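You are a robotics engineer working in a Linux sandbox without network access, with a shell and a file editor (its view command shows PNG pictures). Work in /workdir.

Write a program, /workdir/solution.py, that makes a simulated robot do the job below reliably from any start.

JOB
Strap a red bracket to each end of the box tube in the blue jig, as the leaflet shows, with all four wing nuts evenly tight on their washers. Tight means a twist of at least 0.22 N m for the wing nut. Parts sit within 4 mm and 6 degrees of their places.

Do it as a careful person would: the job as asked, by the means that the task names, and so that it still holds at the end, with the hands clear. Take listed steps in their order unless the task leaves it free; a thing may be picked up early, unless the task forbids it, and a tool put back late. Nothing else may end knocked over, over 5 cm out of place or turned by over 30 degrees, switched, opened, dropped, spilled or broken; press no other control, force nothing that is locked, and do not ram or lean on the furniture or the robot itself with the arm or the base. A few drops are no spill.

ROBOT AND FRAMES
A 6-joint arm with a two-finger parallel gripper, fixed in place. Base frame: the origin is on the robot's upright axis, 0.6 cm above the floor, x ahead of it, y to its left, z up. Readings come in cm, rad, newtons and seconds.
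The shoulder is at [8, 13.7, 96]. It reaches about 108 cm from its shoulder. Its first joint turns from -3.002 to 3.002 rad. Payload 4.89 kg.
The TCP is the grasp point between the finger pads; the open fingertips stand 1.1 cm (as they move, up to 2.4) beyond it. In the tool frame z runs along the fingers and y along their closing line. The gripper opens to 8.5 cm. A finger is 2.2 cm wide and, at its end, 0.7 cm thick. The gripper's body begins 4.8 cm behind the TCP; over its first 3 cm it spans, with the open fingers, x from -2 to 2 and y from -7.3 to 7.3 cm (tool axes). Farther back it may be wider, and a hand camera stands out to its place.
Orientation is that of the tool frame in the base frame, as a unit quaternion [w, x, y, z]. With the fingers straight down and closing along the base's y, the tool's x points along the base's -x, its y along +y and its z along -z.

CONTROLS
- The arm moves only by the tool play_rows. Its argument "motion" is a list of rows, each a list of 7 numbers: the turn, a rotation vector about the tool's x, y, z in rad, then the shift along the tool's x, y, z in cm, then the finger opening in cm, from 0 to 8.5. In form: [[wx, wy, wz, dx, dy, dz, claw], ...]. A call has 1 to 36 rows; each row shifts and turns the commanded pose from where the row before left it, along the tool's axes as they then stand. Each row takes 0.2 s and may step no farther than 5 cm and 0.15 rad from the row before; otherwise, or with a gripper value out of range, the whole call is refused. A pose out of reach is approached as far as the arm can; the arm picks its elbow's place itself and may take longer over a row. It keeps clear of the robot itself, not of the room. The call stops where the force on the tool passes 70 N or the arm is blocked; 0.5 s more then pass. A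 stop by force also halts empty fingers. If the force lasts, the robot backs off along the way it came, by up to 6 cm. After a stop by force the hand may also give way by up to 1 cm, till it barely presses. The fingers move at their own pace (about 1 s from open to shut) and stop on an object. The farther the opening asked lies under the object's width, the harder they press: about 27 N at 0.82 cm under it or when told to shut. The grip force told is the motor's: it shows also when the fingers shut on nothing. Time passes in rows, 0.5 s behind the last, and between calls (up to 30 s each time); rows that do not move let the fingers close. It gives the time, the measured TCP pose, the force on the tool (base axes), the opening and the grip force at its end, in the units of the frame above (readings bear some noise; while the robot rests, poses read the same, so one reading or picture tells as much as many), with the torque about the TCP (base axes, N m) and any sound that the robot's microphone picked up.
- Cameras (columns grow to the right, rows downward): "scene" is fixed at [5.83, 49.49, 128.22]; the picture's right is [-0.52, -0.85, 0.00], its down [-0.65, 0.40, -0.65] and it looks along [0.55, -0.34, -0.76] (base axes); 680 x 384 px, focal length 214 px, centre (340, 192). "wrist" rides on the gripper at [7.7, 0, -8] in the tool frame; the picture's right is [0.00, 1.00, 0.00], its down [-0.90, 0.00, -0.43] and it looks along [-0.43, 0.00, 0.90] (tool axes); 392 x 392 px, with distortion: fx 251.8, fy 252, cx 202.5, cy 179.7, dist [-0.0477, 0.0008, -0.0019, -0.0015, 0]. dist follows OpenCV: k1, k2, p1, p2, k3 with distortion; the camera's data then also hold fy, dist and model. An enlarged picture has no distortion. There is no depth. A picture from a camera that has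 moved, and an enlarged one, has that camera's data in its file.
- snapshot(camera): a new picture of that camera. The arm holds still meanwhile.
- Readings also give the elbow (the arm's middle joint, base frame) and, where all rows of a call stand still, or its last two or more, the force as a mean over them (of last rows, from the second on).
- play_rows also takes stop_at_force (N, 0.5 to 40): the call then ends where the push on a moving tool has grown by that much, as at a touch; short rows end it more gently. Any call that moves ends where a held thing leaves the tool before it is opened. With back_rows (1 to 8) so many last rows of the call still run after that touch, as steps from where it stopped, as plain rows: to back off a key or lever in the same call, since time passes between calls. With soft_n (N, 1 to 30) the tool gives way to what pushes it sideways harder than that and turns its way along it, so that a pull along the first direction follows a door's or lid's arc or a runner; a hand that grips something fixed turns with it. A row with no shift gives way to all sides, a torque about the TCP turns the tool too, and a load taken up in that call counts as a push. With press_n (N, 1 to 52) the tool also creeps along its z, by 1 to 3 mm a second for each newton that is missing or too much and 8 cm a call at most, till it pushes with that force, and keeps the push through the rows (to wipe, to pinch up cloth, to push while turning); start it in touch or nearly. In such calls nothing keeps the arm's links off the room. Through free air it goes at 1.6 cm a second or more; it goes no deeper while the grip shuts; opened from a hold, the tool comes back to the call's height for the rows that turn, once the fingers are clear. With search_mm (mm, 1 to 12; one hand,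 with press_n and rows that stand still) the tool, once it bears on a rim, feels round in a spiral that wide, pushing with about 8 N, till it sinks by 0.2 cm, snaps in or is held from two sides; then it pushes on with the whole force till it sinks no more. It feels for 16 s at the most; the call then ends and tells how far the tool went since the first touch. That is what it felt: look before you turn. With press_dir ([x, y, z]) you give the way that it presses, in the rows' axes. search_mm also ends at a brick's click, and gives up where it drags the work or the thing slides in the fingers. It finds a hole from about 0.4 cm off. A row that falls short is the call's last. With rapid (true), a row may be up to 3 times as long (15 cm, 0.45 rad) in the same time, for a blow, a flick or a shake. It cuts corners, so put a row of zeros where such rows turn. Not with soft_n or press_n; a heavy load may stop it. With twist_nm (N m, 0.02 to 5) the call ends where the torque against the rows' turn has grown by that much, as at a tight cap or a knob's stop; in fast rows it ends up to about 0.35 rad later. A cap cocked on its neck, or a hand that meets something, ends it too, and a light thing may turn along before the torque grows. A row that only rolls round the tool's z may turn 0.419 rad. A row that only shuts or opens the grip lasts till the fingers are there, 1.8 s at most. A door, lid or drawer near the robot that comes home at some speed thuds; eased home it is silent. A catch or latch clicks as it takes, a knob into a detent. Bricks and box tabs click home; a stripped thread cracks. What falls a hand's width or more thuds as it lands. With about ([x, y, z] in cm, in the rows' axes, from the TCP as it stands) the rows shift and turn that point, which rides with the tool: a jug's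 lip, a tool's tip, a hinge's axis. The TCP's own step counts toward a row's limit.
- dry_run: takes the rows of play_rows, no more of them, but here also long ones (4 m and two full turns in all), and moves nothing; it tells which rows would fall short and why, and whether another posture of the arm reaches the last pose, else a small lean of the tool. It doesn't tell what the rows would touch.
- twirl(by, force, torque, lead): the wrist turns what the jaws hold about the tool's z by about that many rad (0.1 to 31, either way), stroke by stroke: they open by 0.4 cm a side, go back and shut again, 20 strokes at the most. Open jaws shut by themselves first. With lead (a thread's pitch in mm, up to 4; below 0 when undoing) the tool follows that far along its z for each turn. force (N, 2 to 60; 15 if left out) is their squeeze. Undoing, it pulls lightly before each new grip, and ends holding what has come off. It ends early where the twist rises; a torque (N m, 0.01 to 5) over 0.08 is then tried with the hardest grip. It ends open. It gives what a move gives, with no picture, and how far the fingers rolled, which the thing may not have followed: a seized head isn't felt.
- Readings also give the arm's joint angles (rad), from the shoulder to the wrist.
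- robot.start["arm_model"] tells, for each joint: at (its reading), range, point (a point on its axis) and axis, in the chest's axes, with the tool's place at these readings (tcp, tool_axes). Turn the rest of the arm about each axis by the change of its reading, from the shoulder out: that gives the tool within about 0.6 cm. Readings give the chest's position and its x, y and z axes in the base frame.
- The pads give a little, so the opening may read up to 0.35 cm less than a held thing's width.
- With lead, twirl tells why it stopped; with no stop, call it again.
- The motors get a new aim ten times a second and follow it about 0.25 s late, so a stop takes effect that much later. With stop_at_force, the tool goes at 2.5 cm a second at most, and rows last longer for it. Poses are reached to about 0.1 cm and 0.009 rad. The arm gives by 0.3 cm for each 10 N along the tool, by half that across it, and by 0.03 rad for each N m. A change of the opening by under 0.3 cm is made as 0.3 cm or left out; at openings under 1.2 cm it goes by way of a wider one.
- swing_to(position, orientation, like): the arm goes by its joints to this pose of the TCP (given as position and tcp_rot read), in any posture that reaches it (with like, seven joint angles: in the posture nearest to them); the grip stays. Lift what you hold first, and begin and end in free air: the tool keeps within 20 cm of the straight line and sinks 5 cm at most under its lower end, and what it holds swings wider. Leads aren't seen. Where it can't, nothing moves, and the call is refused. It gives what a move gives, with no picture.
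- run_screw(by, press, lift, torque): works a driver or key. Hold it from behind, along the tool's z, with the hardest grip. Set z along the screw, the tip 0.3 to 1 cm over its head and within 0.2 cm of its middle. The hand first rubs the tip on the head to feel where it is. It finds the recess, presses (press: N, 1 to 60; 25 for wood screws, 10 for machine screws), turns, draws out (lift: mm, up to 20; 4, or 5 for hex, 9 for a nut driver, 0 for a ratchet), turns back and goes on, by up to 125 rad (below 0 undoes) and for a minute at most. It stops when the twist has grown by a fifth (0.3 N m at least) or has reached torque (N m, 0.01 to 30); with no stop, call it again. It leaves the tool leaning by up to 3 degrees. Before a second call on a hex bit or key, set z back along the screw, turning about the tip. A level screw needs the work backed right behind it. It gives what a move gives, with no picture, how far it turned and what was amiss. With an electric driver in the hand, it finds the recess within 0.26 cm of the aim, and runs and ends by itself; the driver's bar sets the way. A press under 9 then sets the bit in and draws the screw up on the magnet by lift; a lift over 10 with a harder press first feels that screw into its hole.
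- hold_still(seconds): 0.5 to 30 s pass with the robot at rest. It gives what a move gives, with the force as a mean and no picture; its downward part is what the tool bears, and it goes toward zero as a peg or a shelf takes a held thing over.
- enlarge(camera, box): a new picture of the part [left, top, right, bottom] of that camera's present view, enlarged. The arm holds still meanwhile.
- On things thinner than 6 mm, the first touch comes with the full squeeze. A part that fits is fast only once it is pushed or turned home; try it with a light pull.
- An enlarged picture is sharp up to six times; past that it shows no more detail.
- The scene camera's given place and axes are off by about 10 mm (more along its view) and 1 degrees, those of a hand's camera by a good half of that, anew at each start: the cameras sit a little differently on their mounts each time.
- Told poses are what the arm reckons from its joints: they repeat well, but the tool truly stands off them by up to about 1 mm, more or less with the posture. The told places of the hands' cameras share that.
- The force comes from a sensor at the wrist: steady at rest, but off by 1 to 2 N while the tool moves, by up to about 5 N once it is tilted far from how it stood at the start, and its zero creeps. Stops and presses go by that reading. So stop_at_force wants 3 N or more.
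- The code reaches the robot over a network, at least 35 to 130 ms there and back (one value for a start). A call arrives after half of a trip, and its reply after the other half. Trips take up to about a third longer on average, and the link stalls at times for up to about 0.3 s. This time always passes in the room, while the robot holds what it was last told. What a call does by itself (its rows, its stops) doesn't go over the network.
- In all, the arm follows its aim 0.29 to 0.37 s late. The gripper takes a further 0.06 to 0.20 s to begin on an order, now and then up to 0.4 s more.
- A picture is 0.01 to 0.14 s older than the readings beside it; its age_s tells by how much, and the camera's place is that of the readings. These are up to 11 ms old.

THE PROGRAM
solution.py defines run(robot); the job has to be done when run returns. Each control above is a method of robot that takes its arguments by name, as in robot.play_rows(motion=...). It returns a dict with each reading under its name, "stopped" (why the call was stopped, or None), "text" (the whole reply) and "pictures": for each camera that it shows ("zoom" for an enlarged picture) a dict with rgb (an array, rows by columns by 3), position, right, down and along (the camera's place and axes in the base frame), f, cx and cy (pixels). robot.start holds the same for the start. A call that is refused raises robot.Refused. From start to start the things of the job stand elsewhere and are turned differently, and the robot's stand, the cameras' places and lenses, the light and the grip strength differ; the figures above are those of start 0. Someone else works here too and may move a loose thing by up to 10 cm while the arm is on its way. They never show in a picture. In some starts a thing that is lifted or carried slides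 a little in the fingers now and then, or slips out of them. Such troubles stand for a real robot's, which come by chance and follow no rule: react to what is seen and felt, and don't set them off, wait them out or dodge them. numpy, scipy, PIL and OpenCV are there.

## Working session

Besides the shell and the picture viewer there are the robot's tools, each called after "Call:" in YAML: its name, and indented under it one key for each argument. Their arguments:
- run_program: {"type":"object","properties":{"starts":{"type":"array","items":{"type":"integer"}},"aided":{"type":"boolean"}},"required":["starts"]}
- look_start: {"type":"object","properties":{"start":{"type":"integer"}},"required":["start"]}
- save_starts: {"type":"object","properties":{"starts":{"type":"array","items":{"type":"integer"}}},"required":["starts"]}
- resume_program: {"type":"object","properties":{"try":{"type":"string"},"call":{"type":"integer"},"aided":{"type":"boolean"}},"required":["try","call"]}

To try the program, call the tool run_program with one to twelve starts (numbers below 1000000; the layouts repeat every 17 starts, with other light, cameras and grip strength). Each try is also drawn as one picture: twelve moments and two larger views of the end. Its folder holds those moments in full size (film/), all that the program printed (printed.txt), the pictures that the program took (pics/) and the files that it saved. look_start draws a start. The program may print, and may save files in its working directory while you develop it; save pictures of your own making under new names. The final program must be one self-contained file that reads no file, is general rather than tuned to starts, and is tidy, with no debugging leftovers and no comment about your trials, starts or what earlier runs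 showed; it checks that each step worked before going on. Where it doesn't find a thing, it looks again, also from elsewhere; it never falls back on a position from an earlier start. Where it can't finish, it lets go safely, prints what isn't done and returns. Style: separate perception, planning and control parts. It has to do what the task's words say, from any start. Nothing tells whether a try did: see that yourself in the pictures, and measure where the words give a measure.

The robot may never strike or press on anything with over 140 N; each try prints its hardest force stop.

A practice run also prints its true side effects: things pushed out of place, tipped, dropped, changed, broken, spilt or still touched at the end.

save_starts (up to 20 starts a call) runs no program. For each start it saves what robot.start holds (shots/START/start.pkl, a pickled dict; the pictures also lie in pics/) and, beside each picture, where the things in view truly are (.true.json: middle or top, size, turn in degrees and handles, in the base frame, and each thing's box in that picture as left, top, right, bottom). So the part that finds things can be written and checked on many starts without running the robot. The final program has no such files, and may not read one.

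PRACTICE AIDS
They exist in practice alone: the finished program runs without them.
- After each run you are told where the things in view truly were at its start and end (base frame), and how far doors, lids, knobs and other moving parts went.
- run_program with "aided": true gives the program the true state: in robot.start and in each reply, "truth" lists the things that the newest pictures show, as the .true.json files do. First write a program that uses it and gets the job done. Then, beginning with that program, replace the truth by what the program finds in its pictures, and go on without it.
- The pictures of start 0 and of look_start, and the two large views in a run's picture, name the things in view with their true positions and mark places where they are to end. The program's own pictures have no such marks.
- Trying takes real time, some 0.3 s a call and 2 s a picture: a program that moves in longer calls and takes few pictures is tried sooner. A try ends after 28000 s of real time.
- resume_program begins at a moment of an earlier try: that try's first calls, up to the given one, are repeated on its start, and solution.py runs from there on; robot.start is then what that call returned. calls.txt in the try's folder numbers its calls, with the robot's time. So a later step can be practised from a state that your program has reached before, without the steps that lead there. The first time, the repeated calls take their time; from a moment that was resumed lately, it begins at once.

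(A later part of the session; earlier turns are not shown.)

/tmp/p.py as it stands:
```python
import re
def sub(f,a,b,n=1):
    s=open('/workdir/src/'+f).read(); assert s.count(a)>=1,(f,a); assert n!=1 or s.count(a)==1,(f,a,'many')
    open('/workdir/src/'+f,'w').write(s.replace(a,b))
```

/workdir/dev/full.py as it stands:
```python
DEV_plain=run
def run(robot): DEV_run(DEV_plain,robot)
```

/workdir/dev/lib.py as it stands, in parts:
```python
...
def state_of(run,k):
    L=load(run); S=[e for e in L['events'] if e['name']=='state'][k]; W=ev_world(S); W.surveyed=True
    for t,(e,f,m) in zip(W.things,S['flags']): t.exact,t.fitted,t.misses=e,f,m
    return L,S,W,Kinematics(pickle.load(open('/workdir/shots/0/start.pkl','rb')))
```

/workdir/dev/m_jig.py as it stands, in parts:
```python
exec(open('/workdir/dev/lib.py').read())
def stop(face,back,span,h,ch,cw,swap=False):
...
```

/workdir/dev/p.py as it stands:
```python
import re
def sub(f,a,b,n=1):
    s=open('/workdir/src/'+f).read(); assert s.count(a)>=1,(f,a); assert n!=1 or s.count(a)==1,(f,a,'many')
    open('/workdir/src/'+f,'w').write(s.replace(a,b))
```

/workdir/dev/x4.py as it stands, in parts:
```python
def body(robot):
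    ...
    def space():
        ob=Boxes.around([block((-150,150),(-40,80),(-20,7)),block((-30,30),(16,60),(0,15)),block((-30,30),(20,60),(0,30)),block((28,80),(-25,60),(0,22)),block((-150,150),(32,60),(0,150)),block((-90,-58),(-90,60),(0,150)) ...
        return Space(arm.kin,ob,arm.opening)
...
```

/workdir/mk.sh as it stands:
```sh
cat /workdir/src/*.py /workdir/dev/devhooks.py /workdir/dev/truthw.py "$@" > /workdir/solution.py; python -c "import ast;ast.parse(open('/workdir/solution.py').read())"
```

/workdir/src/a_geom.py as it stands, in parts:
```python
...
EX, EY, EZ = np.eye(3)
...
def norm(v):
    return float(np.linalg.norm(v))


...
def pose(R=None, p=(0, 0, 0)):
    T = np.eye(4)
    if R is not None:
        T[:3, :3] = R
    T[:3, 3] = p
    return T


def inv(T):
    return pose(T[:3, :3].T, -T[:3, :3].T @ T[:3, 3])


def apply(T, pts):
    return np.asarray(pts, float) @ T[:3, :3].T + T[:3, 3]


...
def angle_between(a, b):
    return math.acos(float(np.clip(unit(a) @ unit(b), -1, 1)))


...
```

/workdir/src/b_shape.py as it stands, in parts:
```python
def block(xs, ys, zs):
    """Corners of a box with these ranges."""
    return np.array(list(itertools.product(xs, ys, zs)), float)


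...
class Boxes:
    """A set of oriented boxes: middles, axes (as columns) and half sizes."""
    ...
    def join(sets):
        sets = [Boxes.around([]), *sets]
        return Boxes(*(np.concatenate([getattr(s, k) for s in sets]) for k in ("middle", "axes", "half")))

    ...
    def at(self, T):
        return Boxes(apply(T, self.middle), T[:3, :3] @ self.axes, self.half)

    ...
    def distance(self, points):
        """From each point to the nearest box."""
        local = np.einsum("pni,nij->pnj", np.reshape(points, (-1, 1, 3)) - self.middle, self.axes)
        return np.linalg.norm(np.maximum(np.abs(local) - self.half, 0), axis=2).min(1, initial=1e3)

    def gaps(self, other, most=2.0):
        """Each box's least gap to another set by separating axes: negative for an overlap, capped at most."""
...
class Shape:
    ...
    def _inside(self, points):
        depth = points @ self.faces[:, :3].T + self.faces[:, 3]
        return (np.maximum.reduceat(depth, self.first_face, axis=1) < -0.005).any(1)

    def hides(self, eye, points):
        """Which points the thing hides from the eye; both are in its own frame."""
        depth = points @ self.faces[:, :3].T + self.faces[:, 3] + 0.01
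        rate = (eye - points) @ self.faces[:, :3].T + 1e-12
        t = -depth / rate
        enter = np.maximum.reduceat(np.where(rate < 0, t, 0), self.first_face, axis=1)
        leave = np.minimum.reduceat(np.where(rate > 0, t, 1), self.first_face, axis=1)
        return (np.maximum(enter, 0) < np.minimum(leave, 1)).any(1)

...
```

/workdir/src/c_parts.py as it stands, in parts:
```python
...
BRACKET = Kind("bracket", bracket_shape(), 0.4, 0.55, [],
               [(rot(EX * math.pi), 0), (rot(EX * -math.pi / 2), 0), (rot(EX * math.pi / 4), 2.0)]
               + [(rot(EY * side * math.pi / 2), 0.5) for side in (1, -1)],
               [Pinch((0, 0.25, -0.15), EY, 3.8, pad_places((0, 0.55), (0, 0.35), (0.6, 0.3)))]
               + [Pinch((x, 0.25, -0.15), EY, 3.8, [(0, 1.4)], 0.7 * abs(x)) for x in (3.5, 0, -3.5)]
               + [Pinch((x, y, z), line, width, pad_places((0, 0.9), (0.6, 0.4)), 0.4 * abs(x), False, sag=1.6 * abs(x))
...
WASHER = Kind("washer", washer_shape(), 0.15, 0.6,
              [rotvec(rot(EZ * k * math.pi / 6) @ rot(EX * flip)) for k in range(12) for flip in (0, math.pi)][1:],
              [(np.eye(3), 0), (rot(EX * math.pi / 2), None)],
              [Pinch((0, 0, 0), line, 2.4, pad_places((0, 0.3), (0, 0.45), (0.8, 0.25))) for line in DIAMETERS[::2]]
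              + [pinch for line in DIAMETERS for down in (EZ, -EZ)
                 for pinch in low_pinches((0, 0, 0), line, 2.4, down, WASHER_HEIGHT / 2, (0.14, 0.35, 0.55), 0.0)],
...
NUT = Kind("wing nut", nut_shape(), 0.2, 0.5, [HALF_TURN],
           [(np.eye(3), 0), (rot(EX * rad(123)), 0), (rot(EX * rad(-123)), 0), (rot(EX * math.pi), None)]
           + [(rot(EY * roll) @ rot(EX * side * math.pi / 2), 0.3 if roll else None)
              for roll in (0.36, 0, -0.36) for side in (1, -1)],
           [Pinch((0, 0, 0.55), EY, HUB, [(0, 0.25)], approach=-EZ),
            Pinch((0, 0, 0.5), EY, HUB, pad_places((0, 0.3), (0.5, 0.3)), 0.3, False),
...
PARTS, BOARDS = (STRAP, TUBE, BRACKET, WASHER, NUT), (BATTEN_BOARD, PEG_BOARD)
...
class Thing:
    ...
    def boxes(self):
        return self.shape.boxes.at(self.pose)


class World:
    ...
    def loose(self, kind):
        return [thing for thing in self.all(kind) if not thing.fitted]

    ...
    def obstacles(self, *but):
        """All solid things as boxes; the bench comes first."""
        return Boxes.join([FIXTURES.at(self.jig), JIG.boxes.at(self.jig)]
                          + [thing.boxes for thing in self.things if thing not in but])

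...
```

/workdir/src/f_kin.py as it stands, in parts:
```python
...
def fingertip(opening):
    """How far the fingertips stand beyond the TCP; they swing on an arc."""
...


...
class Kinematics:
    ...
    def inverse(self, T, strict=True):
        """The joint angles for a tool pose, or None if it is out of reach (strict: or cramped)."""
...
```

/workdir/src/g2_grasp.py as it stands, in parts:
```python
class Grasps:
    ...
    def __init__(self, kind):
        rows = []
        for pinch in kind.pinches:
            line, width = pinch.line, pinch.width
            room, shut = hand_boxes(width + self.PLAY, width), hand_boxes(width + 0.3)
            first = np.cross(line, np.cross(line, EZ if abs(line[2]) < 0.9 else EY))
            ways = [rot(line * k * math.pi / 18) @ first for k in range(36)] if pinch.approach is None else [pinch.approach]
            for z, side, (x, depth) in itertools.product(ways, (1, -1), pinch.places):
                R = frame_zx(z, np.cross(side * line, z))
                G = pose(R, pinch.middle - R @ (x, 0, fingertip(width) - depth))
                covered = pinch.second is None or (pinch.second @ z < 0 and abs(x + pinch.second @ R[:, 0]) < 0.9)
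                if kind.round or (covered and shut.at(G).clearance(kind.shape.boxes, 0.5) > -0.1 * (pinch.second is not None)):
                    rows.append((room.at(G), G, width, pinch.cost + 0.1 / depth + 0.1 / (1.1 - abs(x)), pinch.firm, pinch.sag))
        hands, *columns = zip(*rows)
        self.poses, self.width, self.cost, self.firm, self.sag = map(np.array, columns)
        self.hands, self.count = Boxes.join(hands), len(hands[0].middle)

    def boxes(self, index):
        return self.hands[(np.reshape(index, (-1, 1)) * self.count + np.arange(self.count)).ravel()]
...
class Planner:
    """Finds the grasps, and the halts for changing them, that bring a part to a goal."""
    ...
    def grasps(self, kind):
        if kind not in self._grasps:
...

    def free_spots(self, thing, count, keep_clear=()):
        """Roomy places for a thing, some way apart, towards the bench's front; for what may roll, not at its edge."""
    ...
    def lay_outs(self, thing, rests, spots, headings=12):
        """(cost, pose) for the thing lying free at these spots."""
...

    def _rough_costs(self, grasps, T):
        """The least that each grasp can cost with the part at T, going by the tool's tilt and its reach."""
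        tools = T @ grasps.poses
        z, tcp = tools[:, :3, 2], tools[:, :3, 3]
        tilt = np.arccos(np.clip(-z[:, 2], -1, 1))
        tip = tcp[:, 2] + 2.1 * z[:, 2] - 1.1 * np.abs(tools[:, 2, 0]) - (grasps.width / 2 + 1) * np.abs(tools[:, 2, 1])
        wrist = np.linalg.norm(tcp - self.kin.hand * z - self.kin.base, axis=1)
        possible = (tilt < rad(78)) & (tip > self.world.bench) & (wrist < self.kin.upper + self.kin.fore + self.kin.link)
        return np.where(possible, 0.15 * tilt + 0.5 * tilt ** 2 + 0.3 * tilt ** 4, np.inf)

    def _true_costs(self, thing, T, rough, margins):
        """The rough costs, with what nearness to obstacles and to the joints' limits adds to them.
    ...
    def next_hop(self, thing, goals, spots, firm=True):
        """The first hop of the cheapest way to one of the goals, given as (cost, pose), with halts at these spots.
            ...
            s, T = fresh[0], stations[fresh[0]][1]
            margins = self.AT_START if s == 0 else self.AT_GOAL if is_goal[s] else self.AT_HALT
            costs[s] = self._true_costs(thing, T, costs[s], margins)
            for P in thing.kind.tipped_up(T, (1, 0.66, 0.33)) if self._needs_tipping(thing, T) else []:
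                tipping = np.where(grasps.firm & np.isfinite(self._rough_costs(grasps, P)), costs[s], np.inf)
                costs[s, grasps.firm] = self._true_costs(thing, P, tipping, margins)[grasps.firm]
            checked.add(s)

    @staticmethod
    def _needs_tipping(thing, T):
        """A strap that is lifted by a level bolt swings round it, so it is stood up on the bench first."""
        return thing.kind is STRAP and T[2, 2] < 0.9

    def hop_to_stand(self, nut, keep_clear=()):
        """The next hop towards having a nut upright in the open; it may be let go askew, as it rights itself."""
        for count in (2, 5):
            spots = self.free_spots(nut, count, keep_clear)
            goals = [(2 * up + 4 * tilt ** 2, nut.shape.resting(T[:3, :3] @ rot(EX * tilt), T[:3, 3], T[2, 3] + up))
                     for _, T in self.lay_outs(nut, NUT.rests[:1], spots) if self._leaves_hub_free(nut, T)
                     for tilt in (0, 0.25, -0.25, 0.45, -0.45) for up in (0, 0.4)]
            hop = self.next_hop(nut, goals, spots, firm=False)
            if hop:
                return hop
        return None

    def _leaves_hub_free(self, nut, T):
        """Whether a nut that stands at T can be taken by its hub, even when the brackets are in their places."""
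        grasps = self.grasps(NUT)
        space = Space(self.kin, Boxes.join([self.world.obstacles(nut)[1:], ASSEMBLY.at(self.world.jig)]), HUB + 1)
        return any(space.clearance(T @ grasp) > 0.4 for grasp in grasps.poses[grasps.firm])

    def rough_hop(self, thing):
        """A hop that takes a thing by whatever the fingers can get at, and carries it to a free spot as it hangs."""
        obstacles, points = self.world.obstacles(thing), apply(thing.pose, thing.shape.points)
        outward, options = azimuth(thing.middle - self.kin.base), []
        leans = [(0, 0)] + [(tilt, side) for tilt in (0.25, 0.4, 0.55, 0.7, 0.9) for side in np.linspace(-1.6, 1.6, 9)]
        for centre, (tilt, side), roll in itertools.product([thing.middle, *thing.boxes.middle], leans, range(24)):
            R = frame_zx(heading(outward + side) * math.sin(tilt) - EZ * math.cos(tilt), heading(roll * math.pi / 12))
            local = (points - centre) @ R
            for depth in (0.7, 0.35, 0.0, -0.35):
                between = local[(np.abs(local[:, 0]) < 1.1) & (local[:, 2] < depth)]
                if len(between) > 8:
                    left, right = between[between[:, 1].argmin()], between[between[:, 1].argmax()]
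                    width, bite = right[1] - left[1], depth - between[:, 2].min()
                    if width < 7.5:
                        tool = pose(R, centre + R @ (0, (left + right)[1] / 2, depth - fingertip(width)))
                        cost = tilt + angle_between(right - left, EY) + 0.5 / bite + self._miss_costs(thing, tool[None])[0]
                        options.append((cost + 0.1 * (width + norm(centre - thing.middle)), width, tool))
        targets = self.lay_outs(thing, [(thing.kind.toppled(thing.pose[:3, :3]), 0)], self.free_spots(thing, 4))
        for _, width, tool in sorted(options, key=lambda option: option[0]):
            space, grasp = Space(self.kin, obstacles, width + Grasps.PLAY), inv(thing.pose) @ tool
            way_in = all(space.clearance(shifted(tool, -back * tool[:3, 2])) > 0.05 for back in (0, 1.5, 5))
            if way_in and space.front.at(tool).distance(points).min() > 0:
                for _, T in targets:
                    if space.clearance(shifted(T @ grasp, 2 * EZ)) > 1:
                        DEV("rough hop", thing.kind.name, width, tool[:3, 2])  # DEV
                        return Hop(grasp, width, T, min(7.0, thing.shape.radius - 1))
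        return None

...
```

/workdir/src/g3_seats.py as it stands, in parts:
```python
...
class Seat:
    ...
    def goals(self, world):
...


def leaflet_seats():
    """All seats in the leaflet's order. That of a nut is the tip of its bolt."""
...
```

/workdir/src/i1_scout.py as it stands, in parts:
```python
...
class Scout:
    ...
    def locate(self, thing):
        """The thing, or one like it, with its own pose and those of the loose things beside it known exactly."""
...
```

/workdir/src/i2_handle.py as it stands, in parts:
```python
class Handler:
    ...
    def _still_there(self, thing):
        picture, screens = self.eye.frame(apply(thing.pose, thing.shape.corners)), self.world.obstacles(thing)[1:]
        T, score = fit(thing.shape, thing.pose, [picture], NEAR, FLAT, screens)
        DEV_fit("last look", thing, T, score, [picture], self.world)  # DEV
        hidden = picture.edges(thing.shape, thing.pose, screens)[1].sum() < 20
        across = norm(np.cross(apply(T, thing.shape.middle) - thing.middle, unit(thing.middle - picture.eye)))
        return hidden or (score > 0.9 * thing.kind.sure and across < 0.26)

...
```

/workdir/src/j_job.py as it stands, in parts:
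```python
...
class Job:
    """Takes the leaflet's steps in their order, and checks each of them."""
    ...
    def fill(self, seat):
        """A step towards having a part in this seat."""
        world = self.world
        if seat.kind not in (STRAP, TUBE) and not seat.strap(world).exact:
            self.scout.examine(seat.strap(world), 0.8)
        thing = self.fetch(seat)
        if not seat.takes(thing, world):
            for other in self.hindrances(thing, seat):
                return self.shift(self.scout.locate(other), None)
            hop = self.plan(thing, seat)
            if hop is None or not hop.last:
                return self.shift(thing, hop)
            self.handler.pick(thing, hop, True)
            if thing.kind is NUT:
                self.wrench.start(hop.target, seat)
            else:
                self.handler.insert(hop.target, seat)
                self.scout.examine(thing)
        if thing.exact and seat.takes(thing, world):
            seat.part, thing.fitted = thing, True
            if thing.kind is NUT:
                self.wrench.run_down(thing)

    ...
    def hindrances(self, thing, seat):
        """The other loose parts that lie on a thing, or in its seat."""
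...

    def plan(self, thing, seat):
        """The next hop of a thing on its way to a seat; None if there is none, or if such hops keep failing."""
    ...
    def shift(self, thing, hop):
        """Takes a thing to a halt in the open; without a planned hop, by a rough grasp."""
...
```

View /workdir/v/b.png

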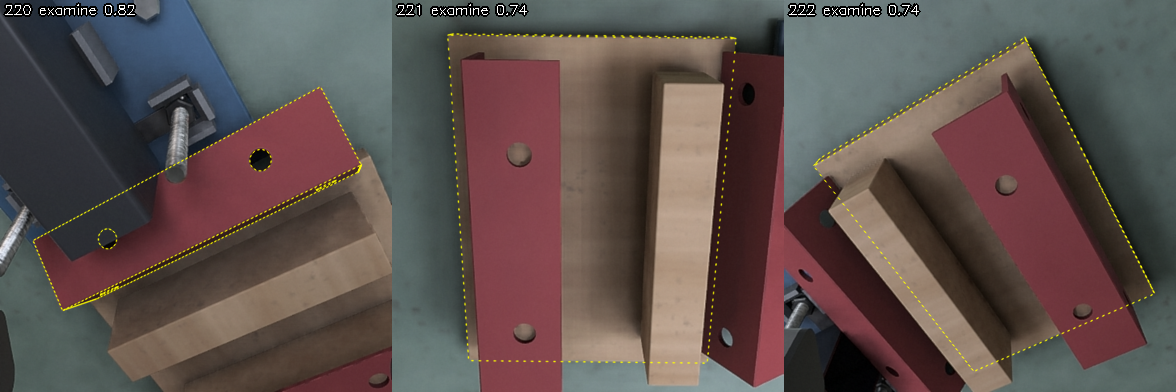

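View /workdir/v/a.png

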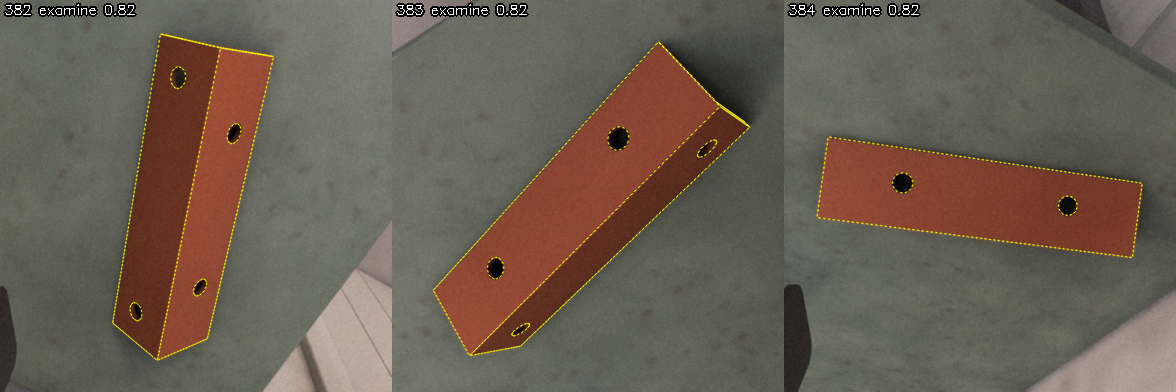

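```bash
cd /workdir && cat > dev/t_a.py <<'E'
exec(open('/workdir/dev/lib.py').read())
L,S,W,kin=state_of('040_start4',27); P=Planner(kin,W)
th=W.loose(BRACKET)[0]; print(inv(W.jig)@th.pose, len(th.misses)); th.misses=[]
seat=leaflet_seats()[4]; G=P.grasps(BRACKET); print(len(G.poses))
roof=np.nonzero(G.width>5)[0]
def rep(T,m):
    r=P._rough_costs(G,T); t=P._true_costs(th,T,r,m); print('rough',np.isfinite(r).sum(),'true',np.isfinite(t).sum(), {w:int(np.isfinite(t[G.width==w]).sum()) for w in set(G.width)}); print(r[roof].round(1)); print(t[roof].round(1))
    ob=W.obstacles(th); print(G.boxes(roof).at(T).gaps(ob,0.6).reshape(len(roof),-1).min(1))
rep(th.pose,P.AT_START)
rep(seat.goals(W)[0][1],P.AT_GOAL)
E
python dev/t_a.py
```

```text
[[  0.944  -0.233   0.233 -42.584]
 [  0.33    0.668  -0.668 -11.497]
 [ -0.      0.707   0.707   0.579]
 [  0.      0.      0.      1.   ]] 1
1386
rough 0 true 0 {np.float64(0.3): 0, np.float64(3.8): 0, np.float64(5.37): 0}
[inf inf inf inf inf inf inf inf inf inf inf inf inf inf inf inf inf inf inf inf inf inf inf inf]
[inf inf inf inf inf inf inf inf inf inf inf inf inf inf inf inf inf inf inf inf inf inf inf inf]
[-0.033 -0.284 -0.284 -0.033 -0.284 -0.033 -0.033 -0.284 -0.033 -0.816 -0.816 -0.033 -1.497 -0.033 -0.033 -0.816 -0.033 -1.26  -1.26  -0.033 -4.179 -2.935 -2.935 -4.179]
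rough 152 true 94 {np.float64(0.3): 17, np.float64(3.8): 70, np.float64(5.37): 7}
[0.6 0.6 0.6 0.6 0.6 0.6 0.6 0.6 0.7 0.7 0.7 0.7 inf inf inf inf 1.  1.  1.  1.  inf inf inf inf]
[0.7 1.1 1.1 0.7 inf inf inf inf 0.9 inf inf 0.9 inf inf inf inf inf inf inf 1.2 inf inf inf inf]
[ 0.368  0.192  0.192  0.368  0.193  0.368  0.368  0.193  0.368 -0.188 -0.188  0.368 -0.183  0.368  0.368 -0.183  0.368 -0.502 -0.502  0.368 -0.498  0.368  0.368 -0.498]
```

```bash
cd /workdir && cat > /tmp/e.py <<'E'
exec(open('/workdir/dev/p.py').read())
sub('g2_grasp.py',"""        tip = tcp[:, 2] + 2.1 * z[:, 2] - 1.1""","""        tip = tcp[:, 2] + grasps.reach * z[:, 2] - 1.1""")
sub('g2_grasp.py',"""        self.hands, self.count = Boxes.join(hands), len(hands[0].middle)
""","""        self.hands, self.count = Boxes.join(hands), len(hands[0].middle)
        self.reach = np.array([fingertip(width) - 0.3 for width in self.width])
""")
E
python /tmp/e.py; cat > dev/t_a.py <<'E'
exec(open('/workdir/dev/lib.py').read())
GG={}
for run,ks,si in (('040_start4',(25,27,40),4),('040_start15',(19,22,26,30,40),3),('040_start16',(12,14,18,22),3)):
  for k in ks:
    L,S,W,kin=state_of(run,k); P=Planner(kin,W); P._grasps=GG
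    job=Job.__new__(Job); job.world,job.planner=W,P
    for th in W.loose(BRACKET):
        if th.pose[2,2]>0.99: continue
        th.misses=[]; T=inv(W.jig)@th.pose; t=time.time()
        print(run,k,T[:3,3].round(1),T[2,:3].round(2)); h=job.plan(th,leaflet_seats()[si]); print('   ',h is not None,round(time.time()-t))
E
python dev/t_a.py
```

```text
040_start4 27 [-42.6 -11.5   0.6] [-0.    0.71  0.71]
plan bracket 2 checked; [(8, 46, 5.37, 3.4)]
    True 1
040_start4 40 [-42.   -9.    1.2] [0.01 0.7  0.71]
plan bracket 2 checked; [(8, 46, 5.37, 3.2)]
    True 0
040_start15 19 [-12.4  -2.3   2.6] [0.   0.53 0.85]
    False 0
040_start15 22 [-12.3  -2.3   2.6] [0.   0.53 0.85]
    False 0
040_start15 26 [-12.3  -2.3   2.6] [0.   0.53 0.85]
    False 0
040_start15 30 [-12.3  -2.3   2.6] [0.   0.53 0.85]
    False 0
040_start15 40 [-12.3  -2.4   2.6] [0.   0.53 0.85]
    False 0
040_start16 14 [-34.5 -10.4   0.6] [0.   0.71 0.71]
    False 0
040_start16 18 [-39.8 -12.1   0.6] [-0.    0.71  0.71]
    False 0
040_start16 22 [-39.9  -9.8   0.6] [-0.    0.71  0.71]
    False 0
```

```bash
cd /workdir && cat > dev/t_a.py <<'E'
exec(open('/workdir/dev/lib.py').read())
GG={}
for run,k in (('040_start16',14),('040_start15',19)):
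  L,S,W,kin=state_of(run,k); P=Planner(kin,W); P._grasps=GG
  th=[t for t in W.loose(BRACKET) if t.pose[2,2]<0.99][0]; th.misses=[]; print([s is not None for s in S['seats']], W.jig[:3,3])
  seat=leaflet_seats()[[s is not None for s in S['seats']].index(False)]; G=P.grasps(BRACKET)
  roof=np.nonzero(G.width>5)[0]
  def rep(T,m):
    r=P._rough_costs(G,T); t=P._true_costs(th,T,r,m); print('rough',np.isfinite(r).sum(),'true',np.isfinite(t).sum(), {float(w):int(np.isfinite(t[G.width==w]).sum()) for w in set(G.width)}); print(r[roof].round(1)); print(t[roof].round(1))
    ob=W.obstacles(th); print(G.boxes(roof).at(T).gaps(ob,0.6).reshape(len(roof),-1).min(1)); print([kin.inverse(T@g) is not None for g in G.poses[roof]])
    ok=np.nonzero(np.isfinite(r))[0]; g=G.boxes(ok).at(T).gaps(ob,0.6).reshape(len(ok),-1).min(1); print('best gaps',np.sort(g)[::-1][:10])
  rep(th.pose,P.AT_START)
  rep(seat.goals(W)[0][1],P.AT_GOAL)
E
python dev/t_a.py
```

```text
[True, True, True, True, False] [46.107 59.353 74.994]
rough 16 true 11 {0.3: 0, 3.8: 0, 5.37: 11}
[0.  0.  0.  0.  0.  0.  0.  0.  0.2 inf inf 0.2 inf 0.2 0.2 inf 0.5 inf inf 0.5 inf 0.5 0.5 inf]
[0.2 inf inf 0.2 inf 0.2 0.2 inf 0.3 inf inf 0.8 inf 0.3 0.3 inf 0.7 inf inf inf inf 0.7 0.7 inf]
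[-0.033 -0.284 -0.284 -0.033 -0.284 -0.033 -0.033 -0.284 -0.033 -0.816 -1.052 -0.033 -0.816 -0.033 -0.033 -0.816 -0.033 -1.26  -2.019 -1.357 -1.26  -0.033 -0.033 -1.26 ]
[True, True, True, True, True, True, True, True, True, True, True, True, True, True, True, True, True, True, True, True, True, True, True, True]
best gaps [-0.033 -0.033 -0.033 -0.033 -0.033 -0.033 -0.033 -0.033 -0.033 -0.033]
rough 192 true 94 {0.3: 17, 3.8: 64, 5.37: 13}
[0.6 0.6 0.6 0.6 0.6 0.6 0.6 0.6 0.7 0.7 0.7 0.7 0.7 0.7 0.7 0.7 1.  1.  1.  1.  inf 1.  1.  inf]
[0.7 1.  1.  0.7 1.  0.7 0.7 1.  1.  inf inf 0.8 inf 0.8 0.8 inf inf inf inf 1.1 inf inf inf inf]
[ 0.403  0.223  0.223  0.403  0.228  0.404  0.404  0.228  0.403 -0.153 -0.153  0.403 -0.149  0.403  0.403 -0.149  0.403 -0.467 -0.467  0.403 -0.463  0.403  0.403 -0.463]
[True, True, True, True, True, True, True, True, True, True, True, True, True, True, True, True, False, False, True, True, False, False, False, False]
best gaps [0.6 0.6 0.6 0.6 0.6 0.6 0.6 0.6 0.6 0.6]
[True, True, True, False, False] [51.445 46.587 75.585]
rough 400 true 0 {0.3: 0, 3.8: 0, 5.37: 0}
[0.1 0.1 0.1 0.1 0.1 0.1 0.1 0.1 0.2 0.2 0.2 0.2 0.2 0.2 0.2 0.2 0.5 inf inf 0.5 inf 0.5 0.5 inf]
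[inf inf inf inf inf inf inf inf inf inf inf inf inf inf inf inf inf inf inf inf inf inf inf inf]
[-1.481 -1.508 -1.508 -1.481 -1.553 -1.506 -1.506 -1.553 -1.753 -2.527 -2.527 -1.753 -2.569 -1.777 -1.777 -2.569 -2.518 -2.865 -2.865 -2.518 -2.95  -2.551 -2.551 -2.95 ]
[True, True, True, True, True, True, False, False, True, True, True, True, True, True, False, False, True, True, True, True, True, True, False, False]
best gaps [-0.431 -0.431 -0.447 -0.447 -0.447 -0.447 -0.447 -0.447 -0.458 -0.458]
rough 210 true 40 {0.3: 7, 3.8: 33, 5.37: 0}
[0.6 0.6 0.6 0.6 0.6 0.6 0.6 0.6 0.7 0.7 0.7 0.7 0.7 0.7 0.7 0.7 1.  1.  1.  1.  1.  1.  1.  1. ]
[inf inf inf inf inf inf inf inf inf inf inf inf inf inf inf inf inf inf inf inf inf inf inf inf]
[-0.714 -0.731 -0.731 -0.714 -0.702 -0.719 -0.719 -0.702 -0.901 -0.908 -0.908 -0.901 -0.843 -0.843 -0.843 -0.843 -0.908 -0.908 -0.908 -0.908 -0.84  -0.84  -0.84  -0.84 ]
[True, True, True, True, True, True, True, True, True, True, True, True, False, False, False, False, True, True, True, True, False, False, True, True]
best gaps [0.6 0.6 0.6 0.6 0.6 0.6 0.6 0.6 0.6 0.6]
```

```bash
cd /workdir && cat > /tmp/e.py <<'E'
exec(open('/workdir/dev/p.py').read())
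sub('b_shape.py','''    def hides(self, eye, points):''','''    def filling(self):
        """Points on the thing's edges and all through its body."""
        grids = [block(*(np.linspace(low + 0.01, high - 0.01, 2 + int((high - low) / (2 * self.step)))
                         for low, high in zip(piece.min(0), piece.max(0)))) for piece in self.pieces]
        return np.concatenate([self.points, *(grid[self._inside(grid)] for grid in grids)])

    def hides(self, eye, points):''')
sub('g2_grasp.py','''apply(thing.pose, thing.shape.points)
        outward''','''apply(thing.pose, thing.shape.filling())
        outward''')
sub('g2_grasp.py','''            local = (points - centre) @ R
            for depth in (0.7, 0.35, 0.0, -0.35):
                between = local[(np.abs(local[:, 0]) < 1.1) & (local[:, 2] < depth)]
                if len(between) > 8:
                    left, right = between[between[:, 1].argmin()], between[between[:, 1].argmax()]
                    width, bite = right[1] - left[1], depth - between[:, 2].min()
                    if width < 7.5:
                        tool = pose(R, centre + R @ (0, (left + right)[1] / 2, depth - fingertip(width)))
                        cost = tilt + angle_between(right - left, EY) + 0.5 / bite + self._miss_costs(thing, tool[None])[0]
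                        options.append((cost + 0.1 * (width + norm(centre - thing.middle)), width, tool))
''','''            for cost, width, place in self._rough_pinches((points - centre) @ R):
                tool = pose(R, centre + R @ place)
                cost += tilt + 0.1 * norm(centre - thing.middle) + self._miss_costs(thing, tool[None])[0]
                options.append((cost, width, tool))
''')
sub('g2_grasp.py','''    @staticmethod
    def _miss_costs(''','''    @staticmethod
    def _rough_pinches(points):
        """Yields (cost, width, place of the TCP) for pinches on a body whose points are given in the tool's axes."""
        points = points[np.abs(points[:, 0]) < 1.4]
        for depth in (0.7, 0.35, 0.0, -0.35):
            between = points[(np.abs(points[:, 0]) < 1.1) & (points[:, 2] < depth)]
            if len(between) > 8:
                left, right = between[between[:, 1].argmin()], between[between[:, 1].argmax()]
                width, bite = right[1] - left[1], depth - between[:, 2].min()
                flare = np.ptp(points[points[:, 2] < depth + 0.3, 1]) - width
                if width < 7.5:
                    yield (angle_between(right - left, EY) + 0.5 / bite + 2 * flare + 0.1 * width, width,
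                           (0, (left + right)[1] / 2, depth - fingertip(width)))

    @staticmethod
    def _miss_costs(''')
sub('g2_grasp.py','''            if way_in and space.front.at(tool).distance(points).min() > 0:''','''            if way_in and space.front.at(tool).distance(points).min() > 0.1:''')
sub('g2_grasp.py','''    def _leaves_hub_free(self''','''    def hop_aside(self, thing):
        """A hop that takes a thing out into the open, or None."""
        if thing.kind is NUT:
            return self.hop_to_stand(thing)
        return self.next_hop(thing, self.lay_outs(thing, thing.kind.rests, self.free_spots(thing, 4)), [], firm=False)

    def _leaves_hub_free(self''')
sub('j_job.py','''            for other in self.hindrances(thing, seat):
                return self.shift(self.scout.locate(other), None)
''','''            for other in map(self.scout.locate, self.hindrances(thing, seat)):
                return self.shift(other, self.planner.hop_aside(other))
''')
sub('i2_handle.py','''score > 0.9 * thing.kind.sure and across < 0.26)''','''score > (0.9 if thing.kind.small else 0.72) * thing.kind.sure and across < 0.26)''')
E
python /tmp/e.py; cat > dev/t_a.py <<'E'
exec(open('/workdir/dev/lib.py').read())
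GG={}
for k in PARTS: print(k.name,len(k.shape.filling()))
for run,ks in (('040_start4',(27,)),('040_start15',(19,))):
  for k in ks:
    L,S,W,kin=state_of(run,k); P=Planner(kin,W); P._grasps=GG
    for th in W.loose(BRACKET)+W.loose(NUT)[:2]+W.loose(WASHER)[:1]:
        th.misses=[]; T=inv(W.jig)@th.pose; t=time.time()
        print(run,k,th.kind.name,T[:3,3].round(1),T[2,:3].round(2)); h=P.rough_hop(th); print('   ',h is not None,round(time.time()-t)); h=P.hop_aside(th); print('   ',h is not None,round(time.time()-t))
E
python dev/t_a.py; python dev/brief.py 040_start16 | cut -c1-260 | sed -n 4,9p;  python dev/brief.py 040_start15 | cut -c1-260 | sed -n 10,15p
```

```text
strap 2046
tube 2703
bracket 2072
washer 400
wing nut 834
040_start4 27 bracket [-42.6 -11.5   0.6] [-0.    0.71  0.71]
rough hop bracket 5.473533765352908 [-0.322  0.218 -0.921]
    True 1
plan bracket 4 checked; [(43, 47, 5.37, 4.4)]
    True 1
040_start4 27 wing nut [29.3 10.7  0.4] [-0.    0.84 -0.54]
rough hop wing nut 2.087355982655021 [ 0.521  0.04  -0.853]
    True 4
    False 5
040_start4 27 wing nut [  9.7 -16.5   0. ] [ 0.  1. -0.]
rough hop wing nut 3.795000512793284 [ 0.  0. -1.]
    True 1
plan wing nut 4 checked; [(40, 36, 3.8, 1.4)]
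    True 2
040_start4 27 washer [19.5  4.   1.5] [0. 0. 1.]
rough hop washer 2.3997918106578027 [ 0.  0. -1.]
    True 0
    False 3
040_start15 19 bracket [-24.8  -2.4   4.9] [0. 0. 1.]
rough hop bracket 3.8940361117103217 [ 0.  0. -1.]
    True 1
plan bracket 5 checked; [(40, 50, 3.8, 5.2)]
    True 1
040_start15 19 bracket [-12.4  -2.3   2.6] [0.   0.53 0.85]
rough hop bracket 2.0130194946524957 [ 0.  0. -1.]
    True 3
    False 3
040_start15 19 wing nut [  1.  -11.6  -0.8] [-0. -0.  1.]
rough hop wing nut 1.6495455408676303 [ 0.  0. -1.]
    True 1
plan wing nut 3 checked; [(0, 0, 3.8, 0.2)]
    True 2
040_start15 19 wing nut [ 18.3 -14.5   0. ] [ 0. -1. -0.]
rough hop wing nut 3.7620838855828875 [ 0.  0. -1.]
    True 1
plan wing nut 11 checked; [(60, 30, 3.8, 1.9)]
    True 3
040_start15 19 washer [20.3  0.2  1.5] [0. 0. 1.]
rough hop washer 2.399908947559448 [ 0.  0. -1.]
    True 0
    False 3
2@67 264s:
3@67 264s: Lstrap [(2,2,0.25,0.3),(42,50,0.78,1.8)] l.54 g0.25 CHECK injected drop of strap [-14.  -5.  10.] SETBACK injected drop strap.17!6.43/101 strap.53/93 batten board.87!2.11
4@80 372s: Lstrap bracket.84 rough hop bracket 3.982 [ 0.  0. -1.] l.87 g3.92
5@84 416s: Lstrap [(5,2,0.25,0.3),(42,50,0.78,1.8)] l.51 g0.25 CHECK injected drop of strap [-14.   3.  11.] SETBACK injected drop strap.57/98 batten board.66!2.11
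6@91 465s: Lstrap [(14,10,0.25,1.2),(42,50,0.78,1.8)] l.51 g0.25
7@92 500s: Lstrap strap.50/92 [(42,50,0.78,1.8)] l.41 g0.76 h.74 h.70 H-0.02 strap.71/0
8@100 573s: Rstrap [(63,30,0.78,2.4)] l.29 SETBACK the strap has been moved
9@101 579s: Rstrap strap.44/92 [(62,30,0.78,3.0)] g0.78 h.56 h.53 H0.05 strap.67/0
10@109 644s: tube tube.82 [(0,0,4.0,0.2)] l.78 g4.00 h.87 CHECK injected drop of tube [-7.  1. 18.] SETBACK injected drop tube.76 tube.78 batten board.82!2.12 bracket.82
11@126 724s: strap.66/0 strap.11!7.94/7 Lstrap strap.15!10.53/133 strap.53/104 nut.67/0 rough hop tube 3.922 [ 0.  0. -1.] l.82 g4.25 CHECK injected drop of tube [-19.   1.  16.] SETBACK injected drop tube.22!8.64 tube.80 batten board.80!2.12 strap.50/92 strap
12@163 940s: Lstrap rough hop tube 3.950 [ 0.  0. -1.] l.79 g4.15
13@164 973s: Lstrap strap.51/92 [(62,30,0.78,2.5)] l.44 g0.78 h.56 h.57 H0.07 strap.62/0
```

```bash
cd /workdir && sh mk.sh dev/full.py
```

```text
(no output)
```

Call:
run_program:
  starts: [71,89,80,81,66,67]

```text
start 71: the program ran to its end; ended at 1883 s after 991 calls; force stops 0; side effects: none; picture: runs/041_start71/film.png
truly, at the start (base frame, cm): box tube middle [26.3, 80.8, 77.8], turned 124.0 degrees; black bolt strap middle [57.9, 62.1, 75.3], turned -39.0 degrees; red angle bracket middle [39.8, 70.1, 78.6], turned -135.0 degrees; large washer middle [78.9, 42.7, 77.1], turned -129.0 degrees; large washer middle [83.6, 38.9, 77.1], turned -129.0 degrees; black bolt strap middle [67.9, 54.8, 75.3], turned -27.0 degrees; red angle bracket middle [45.1, 64.8, 78.6], turned -135.0 degrees; large washer middle [82.1, 46.6, 77.1], turned -129.0 degrees; large washer middle [86.7, 42.8, 77.1], turned -129.0 degrees; wing nut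 middle [73.0, 20.0, 75.6], turned 92.0 degrees; wing nut middle [53.6, 35.6, 75.6], turned 19.0 degrees; wing nut middle [64.7, 44.7, 76.4], turned -51.0 degrees; wing nut middle [71.1, 57.3, 75.6], turned 134.0 degrees; batten board middle [42.0, 67.9, 77.5], turned -45.0 degrees; leaflet middle [72.6, 72.0, 89.5], turned -39.0 degrees; peg board middle [79.7, 38.9, 76.1], turned -39.0 degrees
truly, at the end (base frame, cm): box tube middle [57.5, 48.6, 78.8], turned 141.0 degrees; black bolt strap middle [50.3, 54.4, 79.3], turned 51.0 degrees; red angle bracket middle [65.1, 42.6, 80.2], turned 51.0 degrees; large washer middle [52.8, 57.6, 82.2], turned -23.0 degrees; large washer middle [67.4, 45.8, 82.2], turned 34.0 degrees; black bolt strap middle [64.9, 42.7, 79.3], turned -129.0 degrees; red angle bracket middle [50.1, 54.6, 80.2], turned -129.0 degrees; large washer middle [47.7, 51.2, 82.2], turned -32.0 degrees; large washer middle [62.3, 39.4, 82.2], turned 151.0 degrees; wing nut middle [62.3, 39.5, 83.3], turned -30.0 degrees; wing nut middle [47.7, 51.2, 83.3], turned -21.0 degrees; wing nut middle [52.9, 57.6, 83.3], turned -22.0 degrees; wing nut middle [67.5, 45.9, 83.3], turned -30.0 degrees; batten board middle [42.1, 67.8, 77.5], turned -45.0 degrees; peg board middle [79.7, 38.9, 76.1], turned -39.0 degrees; leaflet middle [72.6, 72.0, 89.5], turned -39.0 degrees
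Setback: the strap is caught on something.
Setback: a move was cut short (stopped in row 10: the held thing left the tool; the commanded pose is now the measured one).
Both brackets are strapped on, and all four wing nuts are tight.

start 89: the program ran to its end; ended at 2025 s after 1070 calls; force stops 0; side effects: none; picture: runs/041_start89/film.png
truly, at the start (base frame, cm): box tube middle [30.5, 78.9, 77.6], turned -126.0 degrees; black bolt strap middle [67.4, 68.6, 75.2], turned -21.0 degrees; red angle bracket middle [45.0, 77.6, 78.4], turned -143.0 degrees; large washer middle [79.9, 45.9, 76.9], turned -124.0 degrees; large washer middle [84.9, 42.6, 76.9], turned -124.0 degrees; black bolt strap middle [76.6, 60.5, 75.2], turned -42.0 degrees; red angle bracket middle [49.5, 71.7, 78.4], turned -143.0 degrees; large washer middle [82.7, 50.1, 76.9], turned -124.0 degrees; large washer middle [87.7, 46.8, 76.9], turned -124.0 degrees; wing nut middle [60.1, 36.7, 75.5], turned 83.0 degrees; wing nut middle [76.0, 43.0, 76.7], turned -50.0 degrees; wing nut middle [92.5, 44.6, 75.3], turned 98.0 degrees; wing nut middle [92.7, 52.7, 75.5], turned 77.0 degrees; batten board middle [46.9, 75.1, 77.3], turned -53.0 degrees
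truly, at the end (base frame, cm): box tube middle [62.6, 55.7, 78.7], turned -41.0 degrees; black bolt strap middle [55.6, 61.8, 79.1], turned 48.0 degrees; red angle bracket middle [69.7, 49.3, 80.1], turned 49.0 degrees; large washer middle [52.8, 58.8, 82.1], turned -157.0 degrees; large washer middle [72.3, 52.6, 82.1], turned 45.0 degrees; black bolt strap middle [69.6, 49.5, 79.1], turned -131.0 degrees; red angle bracket middle [55.4, 62.0, 80.1], turned -132.0 degrees; large washer middle [58.3, 64.9, 82.1], turned 100.0 degrees; large washer middle [66.9, 46.5, 82.1], turned -127.0 degrees; wing nut middle [52.9, 58.8, 83.2], turned 165.0 degrees; wing nut middle [58.3, 64.9, 83.2], turned 163.0 degrees; wing nut middle [66.9, 46.4, 83.2], turned -47.0 degrees; wing nut middle [72.3, 52.6, 83.2], turned 154.0 degrees; peg board middle [80.8, 42.3, 75.9], turned -35.0 degrees; leaflet middle [77.2, 78.9, 89.4], turned -42.0 degrees; batten board middle [46.9, 75.1, 77.3], turned -53.0 degrees
Setback: the fingers did not get the wing nut.
Setback: a move was cut short (stopped in row 4: the held thing left the tool; the commanded pose is now the measured one).
Setback: the tube has been moved.
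Setback: the wing nut is caught on something.
Setback: the wing nut slipped out of the fingers.
Both brackets are strapped on, and all four wing nuts are tight.

start 80: the program ran to its end; ended at 1912 s after 951 calls; force stops 0; side effects: none; picture: runs/041_start80/film.png
truly, at the start (base frame, cm): box tube middle [24.4, 78.7, 76.5], turned 111.0 degrees; black bolt strap middle [57.0, 68.5, 74.0], turned -62.0 degrees; red angle bracket middle [33.2, 63.4, 77.3], turned -133.0 degrees; large washer middle [72.7, 41.3, 75.8], turned -135.0 degrees; large washer middle [76.9, 37.0, 75.8], turned -135.0 degrees; black bolt strap middle [70.7, 55.7, 74.0], turned -48.0 degrees; red angle bracket middle [38.6, 58.3, 77.3], turned -133.0 degrees; large washer middle [76.2, 44.8, 75.8], turned -135.0 degrees; large washer middle [80.5, 40.5, 75.8], turned -135.0 degrees; wing nut middle [56.3, 50.9, 75.0], turned -122.0 degrees; wing nut middle [62.2, 37.8, 74.3], turned 105.0 degrees; wing nut middle [71.3, 33.8, 75.6], turned 101.0 degrees; wing nut middle [67.2, 42.7, 74.3], turned -51.0 degrees; batten board middle [35.5, 61.3, 76.2], turned -43.0 degrees; peg board middle [73.0, 37.4, 74.8], turned -45.0 degrees; leaflet middle [69.2, 75.7, 88.2], turned -48.0 degrees
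truly, at the end (base frame, cm): box tube middle [54.8, 51.6, 77.6], turned 134.0 degrees; black bolt strap middle [48.4, 58.3, 78.0], turned 44.0 degrees; red angle bracket middle [61.5, 44.7, 79.0], turned 44.0 degrees; large washer middle [51.3, 61.2, 81.0], turned -61.0 degrees; large washer middle [64.3, 47.7, 81.0], turned 178.0 degrees; black bolt strap middle [61.3, 44.9, 78.0], turned -137.0 degrees; red angle bracket middle [48.3, 58.6, 79.0], turned -136.0 degrees; large washer middle [45.5, 55.5, 81.0], turned -22.0 degrees; large washer middle [58.4, 42.0, 81.0], turned -148.0 degrees; wing nut middle [51.3, 61.2, 82.1], turned 152.0 degrees; wing nut middle [45.5, 55.5, 82.1], turned 161.0 degrees; wing nut middle [64.3, 47.7, 82.1], turned -30.0 degrees; wing nut middle [58.3, 42.1, 82.1], turned -34.0 degrees; batten board middle [35.5, 61.3, 76.2], turned -43.0 degrees; leaflet middle [69.2, 75.7, 88.2], turned -48.0 degrees; peg board middle [73.0, 37.3, 74.8], turned -45.0 degrees
Setback: the wing nut has been moved.
Both brackets are strapped on, and all four wing nuts are tight.

start 81: the program ran to its end; ended at 1982 s after 994 calls; force stops 0; side effects: none; picture: runs/041_start81/film.png
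truly, at the start (base frame, cm): box tube middle [46.0, 76.5, 77.2], turned 9.0 degrees; black bolt strap middle [63.9, 55.1, 74.8], turned -52.0 degrees; red angle bracket middle [44.1, 52.2, 78.0], turned -116.0 degrees; black bolt strap middle [78.4, 35.2, 74.8], turned -59.0 degrees; red angle bracket middle [50.9, 48.9, 78.0], turned -116.0 degrees; wing nut middle [74.8, 4.2, 75.3], turned -124.0 degrees; wing nut middle [80.0, 36.5, 75.1], turned 66.0 degrees; wing nut middle [66.5, 20.7, 75.6], turned 76.0 degrees; square picket middle [76.5, -3.1, 84.9], turned -56.0 degrees; square picket middle [80.2, -0.6, 84.9], turned -56.0 degrees; square picket middle [83.9, 2.0, 84.9], turned -56.0 degrees
truly, at the end (base frame, cm): box tube middle [62.9, 34.3, 78.3], turned -56.0 degrees; black bolt strap middle [57.8, 42.1, 78.7], turned 33.0 degrees; red angle bracket middle [68.4, 26.5, 79.7], turned 35.0 degrees; large washer middle [61.2, 44.3, 81.7], turned 35.0 degrees; large washer middle [71.5, 29.1, 81.7], turned 55.0 degrees; black bolt strap middle [68.2, 26.7, 78.7], turned 35.0 degrees; red angle bracket middle [57.7, 42.3, 79.7], turned -147.0 degrees; large washer middle [54.3, 39.9, 81.7], turned -137.0 degrees; large washer middle [64.8, 24.3, 81.7], turned -133.0 degrees; wing nut middle [64.8, 24.3, 82.8], turned -58.0 degrees; wing nut middle [71.5, 29.1, 82.8], turned -48.0 degrees; wing nut middle [61.2, 44.3, 82.8], turned 146.0 degrees; wing nut middle [54.3, 39.8, 82.8], turned -27.0 degrees; batten board middle [47.0, 50.8, 76.9], turned -26.0 degrees; leaflet middle [84.6, 52.2, 89.0], turned -55.0 degrees; peg board middle [76.5, 14.1, 75.5], turned -55.0 degrees
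Setback: a move was cut short (stopped in row 14: the held thing left the tool; the commanded pose is now the measured one).
Setback: a move was cut short (stopped in row 4: the held thing left the tool; the commanded pose is now the measured one).
Setback: the fingers did not get the wing nut.
Both brackets are strapped on, and all four wing nuts are tight.

start 66: the program ran to its end; ended at 1929 s after 982 calls; force stops 0; side effects: none; picture: runs/041_start66/film.png
truly, at the start (base frame, cm): box tube middle [26.9, 79.3, 77.8], turned -170.0 degrees; black bolt strap middle [54.5, 61.7, 75.3], turned -44.0 degrees; red angle bracket middle [32.4, 63.1, 78.6], turned -137.0 degrees; large washer middle [65.5, 32.0, 77.1], turned -135.0 degrees; large washer middle [69.7, 27.8, 77.1], turned -135.0 degrees; black bolt strap middle [66.7, 48.5, 75.3], turned -45.0 degrees; red angle bracket middle [37.5, 57.6, 78.6], turned -137.0 degrees; large washer middle [69.0, 35.6, 77.1], turned -135.0 degrees; large washer middle [73.3, 31.3, 77.1], turned -135.0 degrees; wing nut middle [58.2, 20.0, 75.7], turned -178.0 degrees; wing nut middle [47.7, 33.2, 75.6], turned 25.0 degrees; wing nut middle [76.9, 42.0, 75.6], turned 142.0 degrees; wing nut middle [52.7, 23.9, 75.6], turned -122.0 degrees; batten board middle [34.5, 60.8, 77.5], turned -47.0 degrees
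truly, at the end (base frame, cm): box tube middle [51.4, 46.6, 78.8], turned 133.0 degrees; black bolt strap middle [45.0, 53.4, 79.2], turned 43.0 degrees; red angle bracket middle [58.0, 39.6, 80.2], turned 44.0 degrees; large washer middle [42.0, 50.6, 82.2], turned -19.0 degrees; large washer middle [54.8, 37.0, 82.2], turned -3.0 degrees; black bolt strap middle [57.8, 39.8, 79.2], turned 43.0 degrees; red angle bracket middle [44.9, 53.6, 80.2], turned -136.0 degrees; large washer middle [48.0, 56.2, 82.2], turned -157.0 degrees; large washer middle [60.8, 42.6, 82.2], turned -71.0 degrees; wing nut middle [54.8, 37.0, 83.3], turned 145.0 degrees; wing nut middle [48.0, 56.2, 83.3], turned 169.0 degrees; wing nut middle [60.8, 42.6, 83.3], turned 150.0 degrees; wing nut middle [42.0, 50.6, 83.3], turned -168.0 degrees; batten board middle [34.5, 60.8, 77.5], turned -47.0 degrees; leaflet middle [69.7, 65.3, 89.5], turned -45.0 degrees; peg board middle [66.0, 28.5, 76.1], turned -45.0 degrees
Setback: the wing nut has been moved.
Both brackets are strapped on, and all four wing nuts are tight.

start 67: the program ran to its end; ended at 1826 s after 933 calls; force stops 0; side effects: none; picture: runs/041_start67/film.png
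truly, at the start (base frame, cm): box tube middle [12.8, 93.1, 77.2], turned 69.0 degrees; black bolt strap middle [48.0, 75.0, 74.7], turned -47.0 degrees; red angle bracket middle [25.0, 80.7, 78.0], turned -100.0 degrees; large washer middle [61.8, 46.7, 76.5], turned -117.0 degrees; large washer middle [67.2, 44.0, 76.5], turned -117.0 degrees; black bolt strap middle [57.9, 65.6, 74.7], turned -41.0 degrees; red angle bracket middle [32.4, 79.4, 78.0], turned -100.0 degrees; large washer middle [64.1, 51.2, 76.5], turned -117.0 degrees; large washer middle [69.5, 48.4, 76.5], turned -117.0 degrees; wing nut middle [67.2, 60.1, 75.0], turned 145.0 degrees; wing nut middle [48.4, 46.3, 75.0], turned 76.0 degrees; wing nut middle [43.9, 42.1, 75.0], turned 117.0 degrees; wing nut middle [71.6, 43.4, 75.0], turned 48.0 degrees; batten board middle [28.1, 80.2, 76.9], turned -10.0 degrees
truly, at the end (base frame, cm): box tube middle [46.2, 59.3, 78.2], turned 142.0 degrees; black bolt strap middle [38.8, 65.1, 78.6], turned 52.0 degrees; red angle bracket middle [53.8, 53.4, 79.6], turned 51.0 degrees; large washer middle [36.2, 61.9, 81.6], turned -115.0 degrees; large washer middle [51.0, 50.3, 81.6], turned -105.0 degrees; black bolt strap middle [53.6, 53.6, 78.6], turned 51.0 degrees; red angle bracket middle [38.5, 65.3, 79.6], turned -129.0 degrees; large washer middle [41.3, 68.3, 81.6], turned 47.0 degrees; large washer middle [56.1, 56.7, 81.6], turned -109.0 degrees; wing nut middle [56.1, 56.8, 82.7], turned 158.0 degrees; wing nut middle [41.3, 68.3, 82.7], turned -5.0 degrees; wing nut middle [36.2, 61.8, 82.7], turned 172.0 degrees; wing nut middle [51.0, 50.4, 82.7], turned -18.0 degrees; peg board middle [63.4, 43.1, 75.5], turned -27.0 degrees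; batten board middle [28.1, 80.2, 76.9], turned -10.0 degrees; leaflet middle [61.4, 80.5, 88.9], turned -38.0 degrees
Both brackets are strapped on, and all four wing nuts are tight.
```

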